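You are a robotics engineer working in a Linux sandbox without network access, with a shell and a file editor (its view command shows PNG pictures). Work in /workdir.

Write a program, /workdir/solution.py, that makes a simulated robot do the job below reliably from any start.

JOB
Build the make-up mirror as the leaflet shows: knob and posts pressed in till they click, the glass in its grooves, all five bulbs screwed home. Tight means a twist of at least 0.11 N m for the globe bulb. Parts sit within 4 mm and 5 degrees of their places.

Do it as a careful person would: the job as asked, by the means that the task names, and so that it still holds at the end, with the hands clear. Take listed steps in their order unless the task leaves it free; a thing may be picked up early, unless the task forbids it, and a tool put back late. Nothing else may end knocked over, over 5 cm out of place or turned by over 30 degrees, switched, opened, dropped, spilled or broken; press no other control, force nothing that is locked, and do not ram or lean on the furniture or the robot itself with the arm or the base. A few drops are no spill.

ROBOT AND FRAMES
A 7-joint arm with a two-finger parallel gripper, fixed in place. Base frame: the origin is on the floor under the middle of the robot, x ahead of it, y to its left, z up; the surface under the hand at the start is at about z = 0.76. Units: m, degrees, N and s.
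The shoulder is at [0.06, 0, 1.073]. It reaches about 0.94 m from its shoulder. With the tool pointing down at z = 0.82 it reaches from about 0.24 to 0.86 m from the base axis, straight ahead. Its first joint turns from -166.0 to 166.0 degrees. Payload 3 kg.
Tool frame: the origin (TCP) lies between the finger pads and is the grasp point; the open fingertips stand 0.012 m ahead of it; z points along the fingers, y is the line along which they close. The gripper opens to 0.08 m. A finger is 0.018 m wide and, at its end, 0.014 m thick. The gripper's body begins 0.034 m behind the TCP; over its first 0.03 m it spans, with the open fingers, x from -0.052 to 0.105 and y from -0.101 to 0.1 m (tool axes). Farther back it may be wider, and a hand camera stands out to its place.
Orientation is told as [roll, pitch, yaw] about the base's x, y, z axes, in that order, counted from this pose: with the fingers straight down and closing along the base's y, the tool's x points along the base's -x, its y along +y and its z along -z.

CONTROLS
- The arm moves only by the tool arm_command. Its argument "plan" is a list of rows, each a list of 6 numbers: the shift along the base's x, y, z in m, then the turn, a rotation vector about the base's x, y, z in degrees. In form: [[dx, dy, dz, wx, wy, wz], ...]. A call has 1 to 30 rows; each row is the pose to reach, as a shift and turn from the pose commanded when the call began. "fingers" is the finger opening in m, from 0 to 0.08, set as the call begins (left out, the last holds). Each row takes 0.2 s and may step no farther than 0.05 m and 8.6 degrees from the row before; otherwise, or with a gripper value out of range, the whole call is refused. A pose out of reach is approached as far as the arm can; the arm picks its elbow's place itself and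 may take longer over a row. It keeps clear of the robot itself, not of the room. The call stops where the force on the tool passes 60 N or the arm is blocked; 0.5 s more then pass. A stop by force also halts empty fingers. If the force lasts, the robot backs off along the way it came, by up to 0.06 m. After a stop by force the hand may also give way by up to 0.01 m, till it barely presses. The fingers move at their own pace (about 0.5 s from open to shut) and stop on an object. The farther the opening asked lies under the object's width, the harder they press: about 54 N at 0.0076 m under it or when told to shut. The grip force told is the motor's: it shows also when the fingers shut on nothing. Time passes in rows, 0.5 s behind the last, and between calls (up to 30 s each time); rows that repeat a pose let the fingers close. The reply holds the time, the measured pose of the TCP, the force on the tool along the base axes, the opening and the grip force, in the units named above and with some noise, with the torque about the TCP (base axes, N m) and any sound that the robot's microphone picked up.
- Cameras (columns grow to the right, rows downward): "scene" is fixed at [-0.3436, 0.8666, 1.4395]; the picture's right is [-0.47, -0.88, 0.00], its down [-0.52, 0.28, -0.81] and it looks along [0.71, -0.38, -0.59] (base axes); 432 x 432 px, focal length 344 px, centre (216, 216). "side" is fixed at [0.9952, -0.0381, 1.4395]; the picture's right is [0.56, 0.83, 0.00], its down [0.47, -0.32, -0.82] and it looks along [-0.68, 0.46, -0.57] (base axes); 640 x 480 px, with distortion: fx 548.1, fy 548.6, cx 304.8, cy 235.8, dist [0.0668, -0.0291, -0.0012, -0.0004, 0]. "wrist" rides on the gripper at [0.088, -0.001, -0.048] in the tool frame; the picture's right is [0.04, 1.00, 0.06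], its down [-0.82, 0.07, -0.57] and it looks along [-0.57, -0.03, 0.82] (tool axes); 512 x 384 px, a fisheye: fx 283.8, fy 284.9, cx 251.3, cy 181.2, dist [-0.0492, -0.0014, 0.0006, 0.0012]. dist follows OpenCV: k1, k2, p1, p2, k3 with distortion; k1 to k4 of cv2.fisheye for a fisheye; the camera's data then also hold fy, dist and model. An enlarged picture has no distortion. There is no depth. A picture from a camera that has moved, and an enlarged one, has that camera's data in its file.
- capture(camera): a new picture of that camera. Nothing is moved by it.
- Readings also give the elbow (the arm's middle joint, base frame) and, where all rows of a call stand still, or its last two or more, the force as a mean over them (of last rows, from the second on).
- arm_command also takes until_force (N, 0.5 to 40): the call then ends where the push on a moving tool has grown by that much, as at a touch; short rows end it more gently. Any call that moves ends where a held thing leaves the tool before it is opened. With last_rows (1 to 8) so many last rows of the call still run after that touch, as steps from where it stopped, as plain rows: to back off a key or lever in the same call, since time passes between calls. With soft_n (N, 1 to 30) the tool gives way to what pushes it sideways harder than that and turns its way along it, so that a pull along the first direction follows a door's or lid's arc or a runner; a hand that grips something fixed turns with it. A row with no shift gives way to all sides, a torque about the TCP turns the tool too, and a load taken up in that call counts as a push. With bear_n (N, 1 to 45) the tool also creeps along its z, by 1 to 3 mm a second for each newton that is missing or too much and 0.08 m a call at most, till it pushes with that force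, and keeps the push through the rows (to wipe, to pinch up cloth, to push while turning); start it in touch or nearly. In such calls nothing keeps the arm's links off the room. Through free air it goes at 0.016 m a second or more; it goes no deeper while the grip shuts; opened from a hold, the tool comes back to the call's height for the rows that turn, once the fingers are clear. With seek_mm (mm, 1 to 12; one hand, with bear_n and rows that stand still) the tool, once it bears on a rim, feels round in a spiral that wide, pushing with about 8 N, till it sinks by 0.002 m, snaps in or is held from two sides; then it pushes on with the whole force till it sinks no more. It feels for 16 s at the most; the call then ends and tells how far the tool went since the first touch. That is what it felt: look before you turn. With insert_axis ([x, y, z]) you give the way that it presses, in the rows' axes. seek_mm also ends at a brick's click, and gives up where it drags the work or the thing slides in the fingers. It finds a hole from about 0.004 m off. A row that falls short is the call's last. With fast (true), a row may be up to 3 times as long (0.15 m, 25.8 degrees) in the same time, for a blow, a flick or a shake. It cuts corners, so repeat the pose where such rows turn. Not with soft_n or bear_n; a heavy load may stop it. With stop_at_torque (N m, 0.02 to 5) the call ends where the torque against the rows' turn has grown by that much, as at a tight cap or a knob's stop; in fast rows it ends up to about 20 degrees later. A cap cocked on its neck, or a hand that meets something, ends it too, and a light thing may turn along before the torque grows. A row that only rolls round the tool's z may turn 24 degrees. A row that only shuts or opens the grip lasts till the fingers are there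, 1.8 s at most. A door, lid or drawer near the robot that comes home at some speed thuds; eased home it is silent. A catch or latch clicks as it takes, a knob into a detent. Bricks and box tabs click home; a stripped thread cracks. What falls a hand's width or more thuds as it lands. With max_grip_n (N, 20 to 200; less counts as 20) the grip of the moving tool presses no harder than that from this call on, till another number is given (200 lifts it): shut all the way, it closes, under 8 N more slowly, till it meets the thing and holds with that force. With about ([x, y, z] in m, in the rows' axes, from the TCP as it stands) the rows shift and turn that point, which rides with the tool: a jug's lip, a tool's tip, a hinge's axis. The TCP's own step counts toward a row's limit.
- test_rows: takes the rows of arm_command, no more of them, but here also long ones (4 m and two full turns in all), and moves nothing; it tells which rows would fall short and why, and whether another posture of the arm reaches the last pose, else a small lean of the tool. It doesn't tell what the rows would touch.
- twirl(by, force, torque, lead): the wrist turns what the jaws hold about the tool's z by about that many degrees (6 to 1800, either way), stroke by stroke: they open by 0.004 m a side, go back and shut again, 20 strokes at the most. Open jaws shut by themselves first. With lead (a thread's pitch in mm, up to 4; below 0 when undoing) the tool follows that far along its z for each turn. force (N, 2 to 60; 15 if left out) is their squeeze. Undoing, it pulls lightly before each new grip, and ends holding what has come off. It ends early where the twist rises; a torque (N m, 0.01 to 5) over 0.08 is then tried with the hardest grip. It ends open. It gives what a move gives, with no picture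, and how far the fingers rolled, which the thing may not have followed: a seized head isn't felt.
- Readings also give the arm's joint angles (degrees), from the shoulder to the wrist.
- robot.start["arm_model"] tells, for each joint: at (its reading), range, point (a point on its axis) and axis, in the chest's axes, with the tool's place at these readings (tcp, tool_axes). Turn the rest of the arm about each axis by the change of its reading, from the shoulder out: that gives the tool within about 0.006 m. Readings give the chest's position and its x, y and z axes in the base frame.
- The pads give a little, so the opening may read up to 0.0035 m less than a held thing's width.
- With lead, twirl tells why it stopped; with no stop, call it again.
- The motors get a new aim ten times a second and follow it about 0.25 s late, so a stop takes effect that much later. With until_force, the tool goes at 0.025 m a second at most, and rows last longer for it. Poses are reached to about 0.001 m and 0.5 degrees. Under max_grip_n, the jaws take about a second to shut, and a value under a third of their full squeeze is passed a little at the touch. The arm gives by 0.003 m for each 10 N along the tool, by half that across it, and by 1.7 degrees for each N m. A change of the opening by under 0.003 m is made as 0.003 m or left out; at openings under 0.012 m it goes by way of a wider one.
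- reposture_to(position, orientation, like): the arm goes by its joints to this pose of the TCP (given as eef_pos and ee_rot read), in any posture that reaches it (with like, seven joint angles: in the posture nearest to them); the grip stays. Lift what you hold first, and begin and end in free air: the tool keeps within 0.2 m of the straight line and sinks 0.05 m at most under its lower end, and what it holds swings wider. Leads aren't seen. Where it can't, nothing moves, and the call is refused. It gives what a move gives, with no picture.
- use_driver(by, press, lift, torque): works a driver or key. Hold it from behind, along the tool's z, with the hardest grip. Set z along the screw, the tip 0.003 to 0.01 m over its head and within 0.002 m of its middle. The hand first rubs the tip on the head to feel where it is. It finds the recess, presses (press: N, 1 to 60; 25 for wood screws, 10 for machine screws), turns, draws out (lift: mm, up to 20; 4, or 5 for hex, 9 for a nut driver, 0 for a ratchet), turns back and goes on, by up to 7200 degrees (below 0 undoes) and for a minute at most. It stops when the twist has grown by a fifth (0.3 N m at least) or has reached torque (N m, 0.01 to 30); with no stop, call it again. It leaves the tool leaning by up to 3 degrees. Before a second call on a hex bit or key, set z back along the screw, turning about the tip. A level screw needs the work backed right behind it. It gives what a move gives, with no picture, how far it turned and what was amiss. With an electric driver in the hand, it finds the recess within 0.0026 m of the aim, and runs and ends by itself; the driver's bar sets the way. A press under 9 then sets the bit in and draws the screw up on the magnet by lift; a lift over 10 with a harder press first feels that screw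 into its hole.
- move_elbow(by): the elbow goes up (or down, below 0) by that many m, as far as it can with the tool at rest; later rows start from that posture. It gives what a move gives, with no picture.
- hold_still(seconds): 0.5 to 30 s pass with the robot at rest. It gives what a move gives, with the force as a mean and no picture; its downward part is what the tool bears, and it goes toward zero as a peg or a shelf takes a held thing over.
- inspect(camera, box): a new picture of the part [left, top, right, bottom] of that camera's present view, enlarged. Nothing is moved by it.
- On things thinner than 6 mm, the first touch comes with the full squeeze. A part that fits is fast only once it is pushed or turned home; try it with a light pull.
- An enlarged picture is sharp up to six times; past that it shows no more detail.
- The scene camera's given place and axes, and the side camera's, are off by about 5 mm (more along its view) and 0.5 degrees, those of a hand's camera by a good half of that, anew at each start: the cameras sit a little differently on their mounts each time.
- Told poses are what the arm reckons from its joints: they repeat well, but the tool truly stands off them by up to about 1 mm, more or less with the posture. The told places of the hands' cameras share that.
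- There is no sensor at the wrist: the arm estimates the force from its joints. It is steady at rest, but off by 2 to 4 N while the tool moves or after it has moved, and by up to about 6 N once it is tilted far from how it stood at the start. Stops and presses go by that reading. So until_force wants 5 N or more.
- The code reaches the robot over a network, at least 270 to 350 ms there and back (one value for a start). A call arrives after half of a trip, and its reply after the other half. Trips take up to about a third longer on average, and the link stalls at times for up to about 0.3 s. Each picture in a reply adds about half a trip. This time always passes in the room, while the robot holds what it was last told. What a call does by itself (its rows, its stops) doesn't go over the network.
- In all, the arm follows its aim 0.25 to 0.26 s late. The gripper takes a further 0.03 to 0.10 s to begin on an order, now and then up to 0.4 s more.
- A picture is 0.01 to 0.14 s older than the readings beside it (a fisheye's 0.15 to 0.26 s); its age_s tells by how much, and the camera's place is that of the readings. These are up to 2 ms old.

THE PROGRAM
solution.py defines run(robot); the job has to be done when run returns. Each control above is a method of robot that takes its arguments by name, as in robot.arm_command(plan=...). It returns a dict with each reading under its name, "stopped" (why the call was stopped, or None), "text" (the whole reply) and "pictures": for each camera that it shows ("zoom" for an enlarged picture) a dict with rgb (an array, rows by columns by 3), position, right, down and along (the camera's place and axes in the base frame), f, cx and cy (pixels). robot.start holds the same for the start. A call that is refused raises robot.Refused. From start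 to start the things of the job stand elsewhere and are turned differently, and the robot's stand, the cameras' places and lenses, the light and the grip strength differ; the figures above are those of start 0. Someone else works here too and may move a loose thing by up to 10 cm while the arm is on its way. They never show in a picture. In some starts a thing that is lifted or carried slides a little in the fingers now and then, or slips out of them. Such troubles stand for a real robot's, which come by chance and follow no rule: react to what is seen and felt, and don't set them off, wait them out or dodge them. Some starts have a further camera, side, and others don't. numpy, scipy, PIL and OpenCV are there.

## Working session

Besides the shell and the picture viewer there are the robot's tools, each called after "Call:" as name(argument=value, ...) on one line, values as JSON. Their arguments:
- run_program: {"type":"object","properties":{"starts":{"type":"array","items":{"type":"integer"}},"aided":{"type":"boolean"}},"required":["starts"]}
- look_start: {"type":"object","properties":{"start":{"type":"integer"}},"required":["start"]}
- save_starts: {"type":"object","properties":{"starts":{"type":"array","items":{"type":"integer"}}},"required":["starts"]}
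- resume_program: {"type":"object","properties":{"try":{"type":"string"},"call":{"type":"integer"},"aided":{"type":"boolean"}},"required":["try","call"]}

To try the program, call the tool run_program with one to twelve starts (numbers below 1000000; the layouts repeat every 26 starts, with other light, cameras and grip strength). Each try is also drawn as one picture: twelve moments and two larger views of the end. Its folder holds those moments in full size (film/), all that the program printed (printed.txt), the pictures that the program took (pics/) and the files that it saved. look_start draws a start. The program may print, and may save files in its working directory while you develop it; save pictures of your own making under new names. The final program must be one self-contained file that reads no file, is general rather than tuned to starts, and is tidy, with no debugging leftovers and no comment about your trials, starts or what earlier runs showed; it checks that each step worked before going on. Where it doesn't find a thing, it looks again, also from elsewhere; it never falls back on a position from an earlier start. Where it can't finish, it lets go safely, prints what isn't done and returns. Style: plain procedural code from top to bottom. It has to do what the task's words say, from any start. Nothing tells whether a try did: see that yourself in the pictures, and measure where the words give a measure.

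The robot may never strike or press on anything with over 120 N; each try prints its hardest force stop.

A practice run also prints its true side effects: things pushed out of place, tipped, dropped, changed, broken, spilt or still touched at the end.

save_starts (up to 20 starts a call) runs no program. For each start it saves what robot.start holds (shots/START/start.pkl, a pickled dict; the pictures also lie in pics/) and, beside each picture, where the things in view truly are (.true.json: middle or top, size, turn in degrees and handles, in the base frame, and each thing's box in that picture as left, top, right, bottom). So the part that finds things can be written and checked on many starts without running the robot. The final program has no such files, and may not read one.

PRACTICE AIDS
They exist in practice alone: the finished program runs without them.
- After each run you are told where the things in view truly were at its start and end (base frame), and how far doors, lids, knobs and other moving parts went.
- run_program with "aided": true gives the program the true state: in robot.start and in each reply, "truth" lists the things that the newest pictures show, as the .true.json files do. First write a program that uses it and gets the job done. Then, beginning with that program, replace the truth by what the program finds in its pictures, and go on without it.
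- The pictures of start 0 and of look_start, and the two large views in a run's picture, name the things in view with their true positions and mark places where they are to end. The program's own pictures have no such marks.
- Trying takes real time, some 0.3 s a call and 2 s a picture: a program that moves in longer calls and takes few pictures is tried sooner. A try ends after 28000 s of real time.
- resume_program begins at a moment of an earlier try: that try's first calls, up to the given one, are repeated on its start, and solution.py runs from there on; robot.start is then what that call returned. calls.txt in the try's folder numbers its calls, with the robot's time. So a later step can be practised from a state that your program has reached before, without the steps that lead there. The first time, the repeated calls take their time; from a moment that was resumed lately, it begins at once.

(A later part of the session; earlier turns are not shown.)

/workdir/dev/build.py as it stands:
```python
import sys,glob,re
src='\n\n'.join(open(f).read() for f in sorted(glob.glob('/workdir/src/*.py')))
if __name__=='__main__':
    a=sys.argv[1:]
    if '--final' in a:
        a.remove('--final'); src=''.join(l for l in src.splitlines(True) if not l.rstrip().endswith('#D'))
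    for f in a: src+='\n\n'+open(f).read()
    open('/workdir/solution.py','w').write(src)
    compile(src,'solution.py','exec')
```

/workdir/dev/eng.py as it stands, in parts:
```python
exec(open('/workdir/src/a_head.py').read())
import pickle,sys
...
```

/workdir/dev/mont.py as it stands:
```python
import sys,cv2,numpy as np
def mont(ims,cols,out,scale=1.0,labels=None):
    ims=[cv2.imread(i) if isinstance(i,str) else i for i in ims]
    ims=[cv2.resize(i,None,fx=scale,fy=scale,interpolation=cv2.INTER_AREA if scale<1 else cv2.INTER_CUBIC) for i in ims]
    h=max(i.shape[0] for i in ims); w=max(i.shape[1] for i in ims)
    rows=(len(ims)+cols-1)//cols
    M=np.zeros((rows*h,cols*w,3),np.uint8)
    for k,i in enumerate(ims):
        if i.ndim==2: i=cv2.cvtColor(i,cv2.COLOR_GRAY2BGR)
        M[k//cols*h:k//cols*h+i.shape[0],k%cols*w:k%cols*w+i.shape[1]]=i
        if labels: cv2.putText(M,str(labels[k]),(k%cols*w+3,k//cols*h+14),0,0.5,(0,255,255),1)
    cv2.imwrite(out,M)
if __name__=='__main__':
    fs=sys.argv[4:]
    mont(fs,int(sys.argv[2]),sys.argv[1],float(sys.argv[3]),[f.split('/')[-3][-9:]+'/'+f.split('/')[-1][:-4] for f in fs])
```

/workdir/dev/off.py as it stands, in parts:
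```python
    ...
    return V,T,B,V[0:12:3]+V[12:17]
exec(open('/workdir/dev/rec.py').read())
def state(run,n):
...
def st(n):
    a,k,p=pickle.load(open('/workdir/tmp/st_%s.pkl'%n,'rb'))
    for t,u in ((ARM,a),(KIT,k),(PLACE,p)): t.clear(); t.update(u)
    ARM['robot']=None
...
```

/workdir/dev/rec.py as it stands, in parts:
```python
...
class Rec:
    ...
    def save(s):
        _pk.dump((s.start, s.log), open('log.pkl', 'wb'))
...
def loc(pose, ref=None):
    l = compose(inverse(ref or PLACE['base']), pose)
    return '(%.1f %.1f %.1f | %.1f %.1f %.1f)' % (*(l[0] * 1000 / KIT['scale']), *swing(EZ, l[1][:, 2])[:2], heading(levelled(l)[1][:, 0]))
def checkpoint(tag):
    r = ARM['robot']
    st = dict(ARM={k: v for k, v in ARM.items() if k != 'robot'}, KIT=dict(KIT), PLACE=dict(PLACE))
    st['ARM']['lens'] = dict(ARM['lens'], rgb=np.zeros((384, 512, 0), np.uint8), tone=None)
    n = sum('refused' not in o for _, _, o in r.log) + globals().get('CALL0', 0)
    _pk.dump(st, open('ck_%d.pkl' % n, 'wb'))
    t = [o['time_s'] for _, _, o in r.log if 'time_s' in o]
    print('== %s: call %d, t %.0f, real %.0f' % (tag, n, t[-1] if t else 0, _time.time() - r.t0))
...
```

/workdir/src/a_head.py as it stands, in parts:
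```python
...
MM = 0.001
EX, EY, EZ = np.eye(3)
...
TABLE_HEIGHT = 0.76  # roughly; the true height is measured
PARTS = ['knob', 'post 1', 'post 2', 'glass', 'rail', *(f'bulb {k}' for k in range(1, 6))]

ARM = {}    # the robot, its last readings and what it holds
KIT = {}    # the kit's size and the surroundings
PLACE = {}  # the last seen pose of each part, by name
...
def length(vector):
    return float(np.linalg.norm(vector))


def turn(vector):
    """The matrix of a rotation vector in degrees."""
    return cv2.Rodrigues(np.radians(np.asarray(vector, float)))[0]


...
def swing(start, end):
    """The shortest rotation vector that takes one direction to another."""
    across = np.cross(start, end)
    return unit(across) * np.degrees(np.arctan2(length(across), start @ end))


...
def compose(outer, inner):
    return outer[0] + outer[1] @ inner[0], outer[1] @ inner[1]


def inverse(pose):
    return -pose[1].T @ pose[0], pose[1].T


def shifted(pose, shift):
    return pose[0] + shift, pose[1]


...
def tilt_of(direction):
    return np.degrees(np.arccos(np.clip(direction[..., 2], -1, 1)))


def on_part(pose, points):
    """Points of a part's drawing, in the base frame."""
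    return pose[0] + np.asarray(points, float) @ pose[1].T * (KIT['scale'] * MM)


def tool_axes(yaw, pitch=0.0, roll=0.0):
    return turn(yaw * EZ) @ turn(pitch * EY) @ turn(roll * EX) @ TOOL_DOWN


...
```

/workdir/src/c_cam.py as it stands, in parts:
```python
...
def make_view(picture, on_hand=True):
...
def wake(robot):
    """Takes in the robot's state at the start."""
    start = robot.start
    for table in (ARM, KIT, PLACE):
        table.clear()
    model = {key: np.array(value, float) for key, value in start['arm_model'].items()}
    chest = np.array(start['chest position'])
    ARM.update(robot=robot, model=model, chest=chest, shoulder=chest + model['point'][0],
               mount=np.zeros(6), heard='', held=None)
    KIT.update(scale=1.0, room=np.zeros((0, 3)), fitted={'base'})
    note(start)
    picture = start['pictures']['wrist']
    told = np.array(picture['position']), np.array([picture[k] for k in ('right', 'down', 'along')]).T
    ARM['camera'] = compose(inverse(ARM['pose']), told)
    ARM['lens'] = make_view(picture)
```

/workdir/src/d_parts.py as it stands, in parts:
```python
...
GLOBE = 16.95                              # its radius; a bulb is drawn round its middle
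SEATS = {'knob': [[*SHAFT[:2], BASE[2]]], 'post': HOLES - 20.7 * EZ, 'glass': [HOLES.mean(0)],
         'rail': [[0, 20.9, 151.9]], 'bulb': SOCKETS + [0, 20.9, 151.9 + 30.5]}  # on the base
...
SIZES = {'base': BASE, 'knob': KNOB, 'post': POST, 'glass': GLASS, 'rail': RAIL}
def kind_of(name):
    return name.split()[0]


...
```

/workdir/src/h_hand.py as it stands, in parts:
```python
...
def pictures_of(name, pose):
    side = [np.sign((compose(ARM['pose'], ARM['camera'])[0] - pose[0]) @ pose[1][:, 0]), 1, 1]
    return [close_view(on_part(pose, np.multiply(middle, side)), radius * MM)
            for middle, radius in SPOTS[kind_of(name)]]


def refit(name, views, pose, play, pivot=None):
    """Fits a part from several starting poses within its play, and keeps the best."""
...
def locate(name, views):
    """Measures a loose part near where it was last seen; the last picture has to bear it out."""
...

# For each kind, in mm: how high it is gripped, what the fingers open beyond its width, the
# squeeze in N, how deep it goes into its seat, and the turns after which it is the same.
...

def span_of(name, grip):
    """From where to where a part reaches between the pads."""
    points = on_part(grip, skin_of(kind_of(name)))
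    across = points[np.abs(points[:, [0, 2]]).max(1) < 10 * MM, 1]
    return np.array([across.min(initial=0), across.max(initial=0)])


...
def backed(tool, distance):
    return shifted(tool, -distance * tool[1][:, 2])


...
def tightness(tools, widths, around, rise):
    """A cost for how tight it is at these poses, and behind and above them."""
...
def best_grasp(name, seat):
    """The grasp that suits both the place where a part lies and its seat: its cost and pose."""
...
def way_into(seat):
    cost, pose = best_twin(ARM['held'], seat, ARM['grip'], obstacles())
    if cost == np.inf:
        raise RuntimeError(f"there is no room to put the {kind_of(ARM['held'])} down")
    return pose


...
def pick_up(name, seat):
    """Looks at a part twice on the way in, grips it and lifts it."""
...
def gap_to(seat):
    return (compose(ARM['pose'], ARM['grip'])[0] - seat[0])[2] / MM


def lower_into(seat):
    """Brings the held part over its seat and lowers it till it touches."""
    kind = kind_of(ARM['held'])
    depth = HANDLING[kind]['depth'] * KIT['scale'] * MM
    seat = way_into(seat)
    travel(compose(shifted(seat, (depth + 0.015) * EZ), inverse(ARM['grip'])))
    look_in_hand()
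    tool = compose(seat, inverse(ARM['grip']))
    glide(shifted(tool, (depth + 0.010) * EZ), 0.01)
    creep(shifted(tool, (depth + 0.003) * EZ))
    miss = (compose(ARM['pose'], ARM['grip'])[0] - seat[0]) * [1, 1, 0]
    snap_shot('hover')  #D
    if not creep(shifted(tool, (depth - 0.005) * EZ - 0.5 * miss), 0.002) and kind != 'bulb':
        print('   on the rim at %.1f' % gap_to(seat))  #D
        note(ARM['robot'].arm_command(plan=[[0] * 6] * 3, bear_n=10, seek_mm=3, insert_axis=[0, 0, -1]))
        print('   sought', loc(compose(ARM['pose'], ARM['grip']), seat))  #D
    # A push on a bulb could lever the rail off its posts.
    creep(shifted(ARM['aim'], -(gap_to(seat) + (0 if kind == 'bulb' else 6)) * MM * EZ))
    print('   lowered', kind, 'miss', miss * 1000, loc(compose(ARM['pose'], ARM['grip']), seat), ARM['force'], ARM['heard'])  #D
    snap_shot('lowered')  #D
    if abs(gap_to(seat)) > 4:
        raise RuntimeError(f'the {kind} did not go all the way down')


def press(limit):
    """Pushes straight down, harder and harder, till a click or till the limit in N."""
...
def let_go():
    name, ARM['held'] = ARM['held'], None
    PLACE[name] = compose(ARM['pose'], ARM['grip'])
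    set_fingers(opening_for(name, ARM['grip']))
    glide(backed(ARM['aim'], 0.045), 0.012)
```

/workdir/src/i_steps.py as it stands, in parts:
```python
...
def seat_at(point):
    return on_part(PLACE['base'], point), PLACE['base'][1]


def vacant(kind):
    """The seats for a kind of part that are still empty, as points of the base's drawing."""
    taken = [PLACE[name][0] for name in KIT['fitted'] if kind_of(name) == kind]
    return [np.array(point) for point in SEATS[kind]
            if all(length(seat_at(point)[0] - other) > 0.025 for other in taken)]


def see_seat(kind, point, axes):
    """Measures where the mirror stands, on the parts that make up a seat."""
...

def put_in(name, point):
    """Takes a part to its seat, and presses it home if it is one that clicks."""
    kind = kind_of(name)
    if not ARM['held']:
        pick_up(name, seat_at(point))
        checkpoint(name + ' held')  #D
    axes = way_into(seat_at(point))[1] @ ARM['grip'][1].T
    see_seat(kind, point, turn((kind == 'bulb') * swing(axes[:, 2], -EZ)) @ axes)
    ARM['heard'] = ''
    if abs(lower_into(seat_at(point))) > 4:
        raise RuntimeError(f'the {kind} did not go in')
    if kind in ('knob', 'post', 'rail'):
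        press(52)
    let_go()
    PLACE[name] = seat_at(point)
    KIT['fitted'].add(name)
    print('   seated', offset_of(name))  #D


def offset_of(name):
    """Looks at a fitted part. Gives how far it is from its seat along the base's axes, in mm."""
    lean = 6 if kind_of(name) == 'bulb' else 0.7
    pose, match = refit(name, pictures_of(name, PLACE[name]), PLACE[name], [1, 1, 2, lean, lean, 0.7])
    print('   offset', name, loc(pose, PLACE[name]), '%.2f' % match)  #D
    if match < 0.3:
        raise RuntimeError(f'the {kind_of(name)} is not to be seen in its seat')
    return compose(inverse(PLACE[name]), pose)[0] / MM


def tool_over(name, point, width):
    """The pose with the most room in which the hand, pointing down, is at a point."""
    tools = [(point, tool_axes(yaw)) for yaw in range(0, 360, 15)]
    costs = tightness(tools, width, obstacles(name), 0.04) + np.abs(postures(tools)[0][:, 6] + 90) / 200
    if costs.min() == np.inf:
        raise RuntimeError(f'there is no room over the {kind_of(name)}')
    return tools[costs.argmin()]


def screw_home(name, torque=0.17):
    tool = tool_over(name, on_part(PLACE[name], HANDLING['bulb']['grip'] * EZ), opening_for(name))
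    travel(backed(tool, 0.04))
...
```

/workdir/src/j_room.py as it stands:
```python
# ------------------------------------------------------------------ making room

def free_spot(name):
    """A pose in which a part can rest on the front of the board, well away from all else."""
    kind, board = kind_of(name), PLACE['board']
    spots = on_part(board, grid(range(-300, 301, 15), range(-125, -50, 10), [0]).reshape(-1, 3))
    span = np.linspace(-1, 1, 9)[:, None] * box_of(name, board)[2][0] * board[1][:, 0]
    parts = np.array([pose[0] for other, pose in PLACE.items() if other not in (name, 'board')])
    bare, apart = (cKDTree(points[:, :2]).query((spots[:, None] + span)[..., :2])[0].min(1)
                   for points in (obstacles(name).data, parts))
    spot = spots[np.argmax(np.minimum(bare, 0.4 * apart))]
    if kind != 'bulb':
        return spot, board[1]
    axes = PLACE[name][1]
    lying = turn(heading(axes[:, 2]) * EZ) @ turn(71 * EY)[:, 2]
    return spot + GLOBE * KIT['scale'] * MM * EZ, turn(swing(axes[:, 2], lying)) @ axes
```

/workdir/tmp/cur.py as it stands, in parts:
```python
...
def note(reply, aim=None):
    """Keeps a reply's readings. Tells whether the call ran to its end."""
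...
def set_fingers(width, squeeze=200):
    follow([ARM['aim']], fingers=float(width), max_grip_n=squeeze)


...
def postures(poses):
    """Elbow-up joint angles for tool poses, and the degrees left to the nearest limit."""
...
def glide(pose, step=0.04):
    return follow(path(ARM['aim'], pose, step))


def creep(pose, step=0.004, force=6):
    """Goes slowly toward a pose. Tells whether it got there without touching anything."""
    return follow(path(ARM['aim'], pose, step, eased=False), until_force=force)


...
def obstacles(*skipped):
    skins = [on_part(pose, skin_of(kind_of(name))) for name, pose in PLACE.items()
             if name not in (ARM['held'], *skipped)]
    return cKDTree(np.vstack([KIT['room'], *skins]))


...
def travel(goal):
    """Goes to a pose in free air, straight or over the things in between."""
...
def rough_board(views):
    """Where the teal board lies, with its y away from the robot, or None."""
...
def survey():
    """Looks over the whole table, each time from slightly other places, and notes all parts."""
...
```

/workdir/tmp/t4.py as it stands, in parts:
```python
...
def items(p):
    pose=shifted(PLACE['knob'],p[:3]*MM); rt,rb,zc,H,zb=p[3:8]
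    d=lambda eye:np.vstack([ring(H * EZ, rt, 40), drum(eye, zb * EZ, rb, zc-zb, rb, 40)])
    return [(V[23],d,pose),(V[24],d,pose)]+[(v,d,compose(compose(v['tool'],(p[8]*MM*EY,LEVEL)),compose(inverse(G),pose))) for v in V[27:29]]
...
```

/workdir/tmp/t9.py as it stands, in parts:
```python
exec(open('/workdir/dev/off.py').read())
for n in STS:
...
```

```bash
cd /workdir; mkdir -p bak/src_3; cp src/*.py bak/src_3/; python - <<'E'
s=open('src/i_steps.py').read()
head=s[:s.index('def put_in(')]
new='''def put_in(name, point):
    """Takes a part to its seat, and presses it home if it is one that clicks."""
    kind = kind_of(name)
    if not ARM['held']:
        pick_up(name, seat_at(point))
        checkpoint(name + ' held')  #D
    axes = way_into(seat_at(point))[1] @ ARM['grip'][1].T
    see_seat(kind, point, turn((kind == 'bulb') * swing(axes[:, 2], -EZ)) @ axes)
    lower_into(seat_at(point))
    if HANDLING[kind]['push']:
        press(HANDLING[kind]['push'])
    let_go()
    PLACE[name], KIT['fitted'][name] = seat_at(point), point


def offset_of(name):
    """Looks at a fitted part. Gives how far it is from its seat along the base's axes, in mm."""
    lean = 6 if kind_of(name) == 'bulb' else 0.7
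    pose, match = refit(name, pictures_of(name, PLACE[name]), PLACE[name], [1, 1, 2, lean, lean, 0.7])
    print('   offset', name, loc(pose, PLACE[name]), '%.2f' % match, vs_truth(name, pose))  #D
    if match < 0.3:
        del KIT['fitted'][name]
        raise RuntimeError(f'the {kind_of(name)} is not to be seen in its seat')
    return compose(inverse(PLACE[name]), pose)[0] / MM


def come_over(name, height, width):
    """Brings the hand, pointing down, over a fitted part. Gives its pose at that height on it."""
    see_seat(kind_of(name), KIT['fitted'][name], turn(swing(ARM['aim'][1][:, 2], -EZ)) @ ARM['aim'][1])
    tools = [(on_part(PLACE[name], height * EZ), tool_axes(yaw)) for yaw in range(0, 360, 15)]
    costs = tightness(tools, width, obstacles(name), 0.04) + np.abs(postures(tools)[0][:, 6] + 90) / 200
    if costs.min() == np.inf:
        raise RuntimeError(f'there is no room over the {kind_of(name)}')
    set_fingers(width)
    travel(backed(tools[costs.argmin()], 0.04))
    return tools[costs.argmin()]


def press_on_top(name):
    """Presses a part home with the shut fingertips."""
    tool = come_over(name, SIZES[kind_of(name)][2] + 12, 0)
    offset_of(name)
    creep(shifted(tool, -3 * MM * EZ))
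    press(HANDLING[kind_of(name)]['push'])
    glide(backed(ARM['aim'], 0.045), 0.012)
    set_fingers(0.08)


def twist(degrees, torque):
    """Turns the bulb between the fingers. Tells whether the twist rose to this torque."""
    reply = ARM['robot'].twirl(by=degrees, force=12, torque=torque, lead=2.8)
    note(reply)
    print('   twirl', degrees, torque, 'z %.1f' % (1000 * ARM['pose'][0][2]), ARM['force'], reply['stopped'], {k: v for k, v in reply.items() if 'roll' in k or 'turn' in k or 'heard' in k or 'why' in k})  #D
    return 'rose to the torque' in str(reply['stopped'])


def screw_home(name):
    """Screws a bulb in till it seats. It is tightened by a short turn, as the mirror may turn along."""
    width = (2 * GLOBE * KIT['scale'] + HANDLING['bulb']['extra']) * MM
    tool = come_over(name, HANDLING['bulb']['grip'], width)
    if not creep(shifted(tool, offset_of(name)[2] * MM * EZ)):
        raise RuntimeError('the fingers met something beside the bulb')
    checkpoint(name + ' in socket')  #D
    tight = twist(1200, SEATING_TORQUE) and twist(40, TIGHT_TORQUE)
    PLACE[name] = seat_at(KIT['fitted'][name] - THREAD * EZ)
    set_fingers(width)
    glide(backed(ARM['aim'], 0.045), 0.012)
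    if not tight:
        raise RuntimeError('the bulb did not get tight')


def make_fast(name):
    """Sees to it that a fitted part is all the way home."""
    kind = kind_of(name)
    if kind == 'bulb':
        screw_home(name)
    elif kind in ('knob', 'post') and 'snap' not in ARM['heard']:
        press_on_top(name)
        if 'snap' not in ARM['heard']:
            raise RuntimeError(f'the {kind} did not click')
    if offset_of(name)[2] > 2.5:
        raise RuntimeError(f'the {kind} stands too high')
    KIT['fast'].add(name)
    checkpoint(name + ' fast')  #D
'''
head=head.replace('''    taken = [PLACE[name][0] for name in KIT['fitted'] if kind_of(name) == kind]
    return [np.array(point) for point in SEATS[kind]
            if all(length(seat_at(point)[0] - other) > 0.025 for other in taken)]
''','''    return [point for point in np.array(SEATS[kind])
            if not any(np.allclose(point, taken) for taken in KIT['fitted'].values())]
''')
open('src/i_steps.py','w').write(head+new)

s=open('src/c_cam.py').read()
s=s.replace("fitted={'base'})","fitted={'base': np.zeros(3)}, fast={'base'})")
open('src/c_cam.py','w').write(s)

s=open('src/d_parts.py').read()
s=s.replace("SEATS = {'knob'","THREAD = 5.9                               # how far a bulb sinks as it is screwed in\nSEATS = {'knob'")
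open('src/d_parts.py','w').write(s)

s=open('src/a_head.py').read()
s=s.replace("PARTS = [","SEATING_TORQUE, TIGHT_TORQUE = 0.06, 0.16  # N m\nPARTS = [")
open('src/a_head.py','w').write(s)

s=open('src/h_hand.py').read()
a=s.index('# For each kind, in mm: how high'); b=s.index('def span_of')
s=s[:a]+'''# For each kind: how high it is gripped, what the fingers open beyond its width and how deep it goes
# into its seat (mm), the squeeze and the hardest push (N), and the turns after which it is the same.
HANDLING = {
    'knob': dict(grip=16.0, extra=12, depth=11.45, squeeze=200, push=52, twins=range(0, 360, 15)),
    'post': dict(grip=141.0, extra=18, depth=20.7, squeeze=200, push=52, twins=(0, 180)),
    'glass': dict(grip=109.0, extra=20, depth=134.3, squeeze=200, push=0, twins=(0, 180)),
    'rail': dict(grip=14.5, extra=12, depth=11.1, squeeze=200, push=15, twins=(0, 180)),
    'bulb': dict(grip=4.0, extra=10, depth=7.5, squeeze=25, push=0, twins=range(0, 360, 15))}


'''+s[b:]
s=s.replace("""    seat = way_into(seat)
    travel(""","""    seat, ARM['heard'] = way_into(seat), ''
    travel(""")
s=s.replace("    if abs(gap_to(seat)) > 4:\n","    if abs(gap_to(seat)) > 4 and 'snap' not in ARM['heard']:\n")
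open('src/h_hand.py','w').write(s)

s=open('src/j_room.py').read()
s+='''

def loose_parts(kind=''):
    return [name for name in PARTS if name.startswith(kind) and name in PLACE and name not in KIT['fitted']]


def set_aside(name):
    spot = free_spot(name)
    print('   setting aside', name, loc(PLACE[name]), 'to', loc(spot))  #D
    if not ARM['held']:
        pick_up(name, spot)
    lower_into(spot)
    let_go()
    locate(name, pictures_of(name, PLACE[name]))
    checkpoint(name + ' aside')  #D


def cost_with(changes, name, seat):
    """What a part's best grasp would cost if some parts were in other places."""
    before = dict(PLACE)
    PLACE.update(changes)
    cost = best_grasp(name, seat)[0]
    PLACE.clear()
    PLACE.update(before)
    return cost


def make_room(name, seat):
    """Lays a part more handily, or else takes a neighbour out of its way."""
    spot, gone = free_spot(name), {}
    if cost_with({}, name, spot) + cost_with({name: spot}, name, seat) < np.inf:
        return set_aside(name)
    for other in sorted(loose_parts(), key=lambda other: length(PLACE[other][0] - PLACE[name][0]))[1:]:
        if cost_with({}, other, free_spot(other)) < np.inf:
            gone[other] = shifted(PLACE[other], -EZ)
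            if min(cost_with(gone, name, goal) for goal in (seat, spot)) < np.inf:
                return set_aside(other)
    raise RuntimeError(f'there is no room to grip the {kind_of(name)}')


def clear_back():
    """Fetches the bulbs that the finished mirror would shut in."""
    built = dict(zip(PARTS[:5], (seat_at(point) for points in SEATS.values() for point in points)))
    for name in loose_parts('bulb'):
        later = cost_with(built, name, free_spot(name))
        if later > 15 and later > cost_with({}, name, free_spot(name)) + 4:
            set_aside(name)
'''
open('src/j_room.py','w').write(s)

open('src/k_run.py','w').write('''# ------------------------------------------------------------------ the whole job

def next_part(kind):
    """The farthest empty seat for a kind of part, and the part that is handiest for it."""
    point = max(vacant(kind), key=lambda point: length(seat_at(point)[0] - ARM['shoulder']))
    if ARM['held']:
        return ARM['held'], point
    if not loose_parts(kind):
        raise RuntimeError(f'no {kind} is to be seen')
    for _ in range(4):
        cost, name = min((cost_with({}, name, seat_at(point)), name) for name in loose_parts(kind))
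        if cost < np.inf:
            break
        make_room(name, seat_at(point))
    return name, point


def build():
    """Does what is left of the leaflet's steps, in their order."""
    for name in set(KIT['fitted']) - KIT['fast']:
        make_fast(name)
    for kind in SEATS:
        while vacant(kind):
            if ARM['held'] and kind_of(ARM['held']) != kind:
                set_aside(ARM['held'])
            if not ARM['held'] and kind != 'bulb':
                clear_back()
            name, point = next_part(kind)
            put_in(name, point)
            make_fast(name)


def get_clear():
    """Finds out whether the part is still in the hand, and backs away from the work."""
    note(ARM['robot'].hold_still(seconds=1))
    if ARM['held'] and ARM['width'] < 0.3 * ARM['gripped']:
        ARM['held'] = None
    if ARM['held']:
        creep(shifted(ARM['aim'], (HANDLING[kind_of(ARM['held'])]['depth'] + 20) * MM * EZ), force=12)
    else:
        set_fingers(min(ARM['width'] + 0.008, 0.08))
        creep(backed(ARM['aim'], 0.045), force=12)


def run(robot):
    wake(robot)
    PLACE['board'] = rough_board([make_view(picture, camera == 'wrist')
                                  for camera, picture in robot.start['pictures'].items()])
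    for _ in range(TRIES):
        try:
            get_clear()
            survey()
            checkpoint('survey')  #D
            build()
            break
        except (RuntimeError, robot.Refused) as trouble:
            print(f'Looking again: {trouble}')
            checkpoint('TROUBLE')  #D
    get_clear()
    print('Not done:', [name for name in PARTS if name not in KIT['fast']])
''')
s=open('src/a_head.py').read()
s=s.replace("PARTS = [","TRIES = 4\nPARTS = [")
open('src/a_head.py','w').write(s)

s=open('dev/rec.py').read()
s+='''
def vs_truth(name, pose):
    r = ARM['robot']
    T = [t for _, _, o in getattr(r, 'log', [])[-3:] for t in (o.get('truth') or []) if t['name'].endswith(kind_of(name)) and 'centre' in t]
    if not T: return ''
    c = on_part(pose, {'base': 20.1, 'knob': 9.2, 'post': 77.5, 'glass': 60, 'rail': 18.1, 'bulb': -10.5}[kind_of(name)] * EZ)
    t = min(T[::-1], key=lambda t: length(t['centre'] - c))
    return 'truth-est %s tilt %d/%.0f' % (np.round((t['centre'] - c) * 1000, 1), t['tilt'], tilt_of(pose[1][:, 2]))
'''
open('dev/rec.py','w').write(s)
open('dev/full.py','w').write('''_run = run
def run(robot):
    robot = Rec(robot)
    try: _run(robot)
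    finally:
        robot.save(); checkpoint('end')
''')
E
grep -n "fitted" src/*.py | grep -v i_steps; python dev/build.py dev/rec.py dev/full.py; du -sh runs; df -h . | tail -1; ls runs/016_start0 | head -30; du -sh runs/016_start0/*/ runs/016_start0/log.pkl
```

```text
src/c_cam.py:106:    KIT.update(scale=1.0, room=np.zeros((0, 3)), fitted={'base': np.zeros(3)}, fast={'base'})
src/g_find.py:152:    """Takes a new pose of the base, and moves all the fitted parts with it."""
src/g_find.py:154:    for part in KIT['fitted']:
src/g_find.py:230:    loose = [name for name in PARTS if name not in KIT['fitted'] and name != ARM['held']]
src/j_room.py:20:    return [name for name in PARTS if name.startswith(kind) and name in PLACE and name not in KIT['fitted']]
src/k_run.py:20:    for name in set(KIT['fitted']) - KIT['fast']:
464M	runs
/dev/vda        252G  1.9G   80G   3% /
calls.txt
ck_243.pkl
ck_261.pkl
ck_262.pkl
ck_280.pkl
f001_rail_91.jpg
f002_bulb1_88.jpg
f003_bulb1_84.jpg
f004_rail_85.jpg
f005_bulb1_91.jpg
f006_hover.jpg
f007_lowered.jpg
f008_bulb1_79.jpg
f009_bulb1_88.jpg
f010_bulb1_95.jpg
f011_bulb4_90.jpg
f012_bulb4_88.jpg
f013_bulb4_82.jpg
f014_bulb4_84.jpg
f015_rail_91.jpg
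f016_bulb4_94.jpg
f017_hover.jpg
f018_lowered.jpg
film
film.png
log.pkl
pics
printed.txt
solution.py
2.6M	runs/016_start0/film/
7.8M	runs/016_start0/pics/
8.2M	runs/016_start0/log.pkl
```

```bash
cd /workdir; python - <<'E'
s=open('src/k_run.py').read()
s=s.replace("""    for _ in range(4):
        cost, name = min((cost_with({}, name, seat_at(point)), name) for name in loose_parts(kind))
        if cost < np.inf:
            break
        make_room(name, seat_at(point))
""","""    seat = seat_at(point)
    for _ in range(4):
        cost, name = min((cost_with({}, name, seat) + 10 * length(PLACE[name][0] - seat[0]), name)
                         for name in loose_parts(kind))
        if cost < np.inf:
            break
        make_room(name, seat)
""")
open('src/k_run.py','w').write(s)
E
cat > tmp/t7.py <<'E'
exec(open('/workdir/dev/off.py').read())
def set_aside(name):
    f=free_spot(name); print('[aside %s %.0f]'%(name,best_grasp(name,f)[0]),end=' '); PLACE[name]=f
def put_in(name,point):
    print('%s %.0f;'%(name,best_grasp(name,seat_at(point))[0]),end=' '); PLACE[name],KIT['fitted'][name]=seat_at(point),point
def make_fast(name): KIT['fast'].add(name)
for n in map(int,sys.argv[1:]):
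    st(n); KIT.update(fitted={'base':np.zeros(3)},fast={'base'}); t=time.time(); print(n,end=': ')
    try: build()
    except RuntimeError as e: print(e)
    print('%.0fs'%(time.time()-t),flush=True)
E
(python tmp/t7.py 0 1 2 3 4 5 > tmp/o0 2>&1 &  python tmp/t7.py 7 10 11 13 17 18 > tmp/o1 2>&1; wait); cat tmp/o0 tmp/o1
```

```text
0: knob 6; post 2 1; post 1 1; glass 2; rail 3; bulb 2 2; bulb 1 5; bulb 3 7; bulb 5 7; bulb 4 12; 58s
1: knob 5; post 2 2; post 1 1; [aside bulb 5 12] glass 2; rail 3; bulb 1 2; bulb 5 4; bulb 3 7; bulb 4 7; bulb 2 13; 42s
2: knob 4; post 2 1; post 1 1; glass 2; rail 5; bulb 2 2; bulb 1 4; bulb 4 4; bulb 5 5; bulb 3 8; 35s
3: [aside bulb 2 8] knob 5; post 1 1; post 2 1; glass 2; rail 5; bulb 3 2; bulb 1 5; bulb 2 5; bulb 5 4; bulb 4 4; 35s
4: [aside glass 2] knob 5; post 2 1; post 1 1; glass 2; rail 2; bulb 1 4; bulb 3 6; bulb 5 9; bulb 2 11; bulb 4 19; 50s
5: [aside glass 2] knob 5; post 2 2; post 1 1; glass 2; rail 3; bulb 1 5; bulb 2 7; bulb 5 6; bulb 3 8; bulb 4 8; 31s
7: knob 4; post 2 1; post 1 1; glass 2; [aside bulb 2 13] rail 4; bulb 1 2; bulb 3 2; bulb 2 4; bulb 5 13; bulb 4 7; 66s
10: [aside glass 2] knob 6; post 2 1; post 1 1; glass 5; rail 7; bulb 1 2; bulb 5 5; bulb 4 5; bulb 2 5; bulb 3 7; 38s
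11: [aside bulb 5 21] [aside glass 2] knob 4; post 2 1; post 1 1; glass 2; rail 4; bulb 1 2; bulb 2 4; bulb 5 4; bulb 3 6; bulb 4 4; 37s
13: knob 5; post 2 1; post 1 1; glass 2; rail 5; bulb 2 2; bulb 1 4; bulb 3 5; bulb 5 6; bulb 4 7; 33s
17: [aside bulb 4 16] knob 5; post 2 2; post 1 1; glass 2; rail 5; bulb 2 2; bulb 1 2; bulb 4 5; bulb 5 4; bulb 3 6; 87s
18: [aside glass 2] knob 4; post 2 1; post 1 1; glass 3; rail 3; bulb 2 4; bulb 1 5; bulb 3 6; bulb 4 4; bulb 5 9; 30s
```

```bash
cd /workdir; python dev/build.py dev/rec.py dev/full.py
```

```text
(no output)
```

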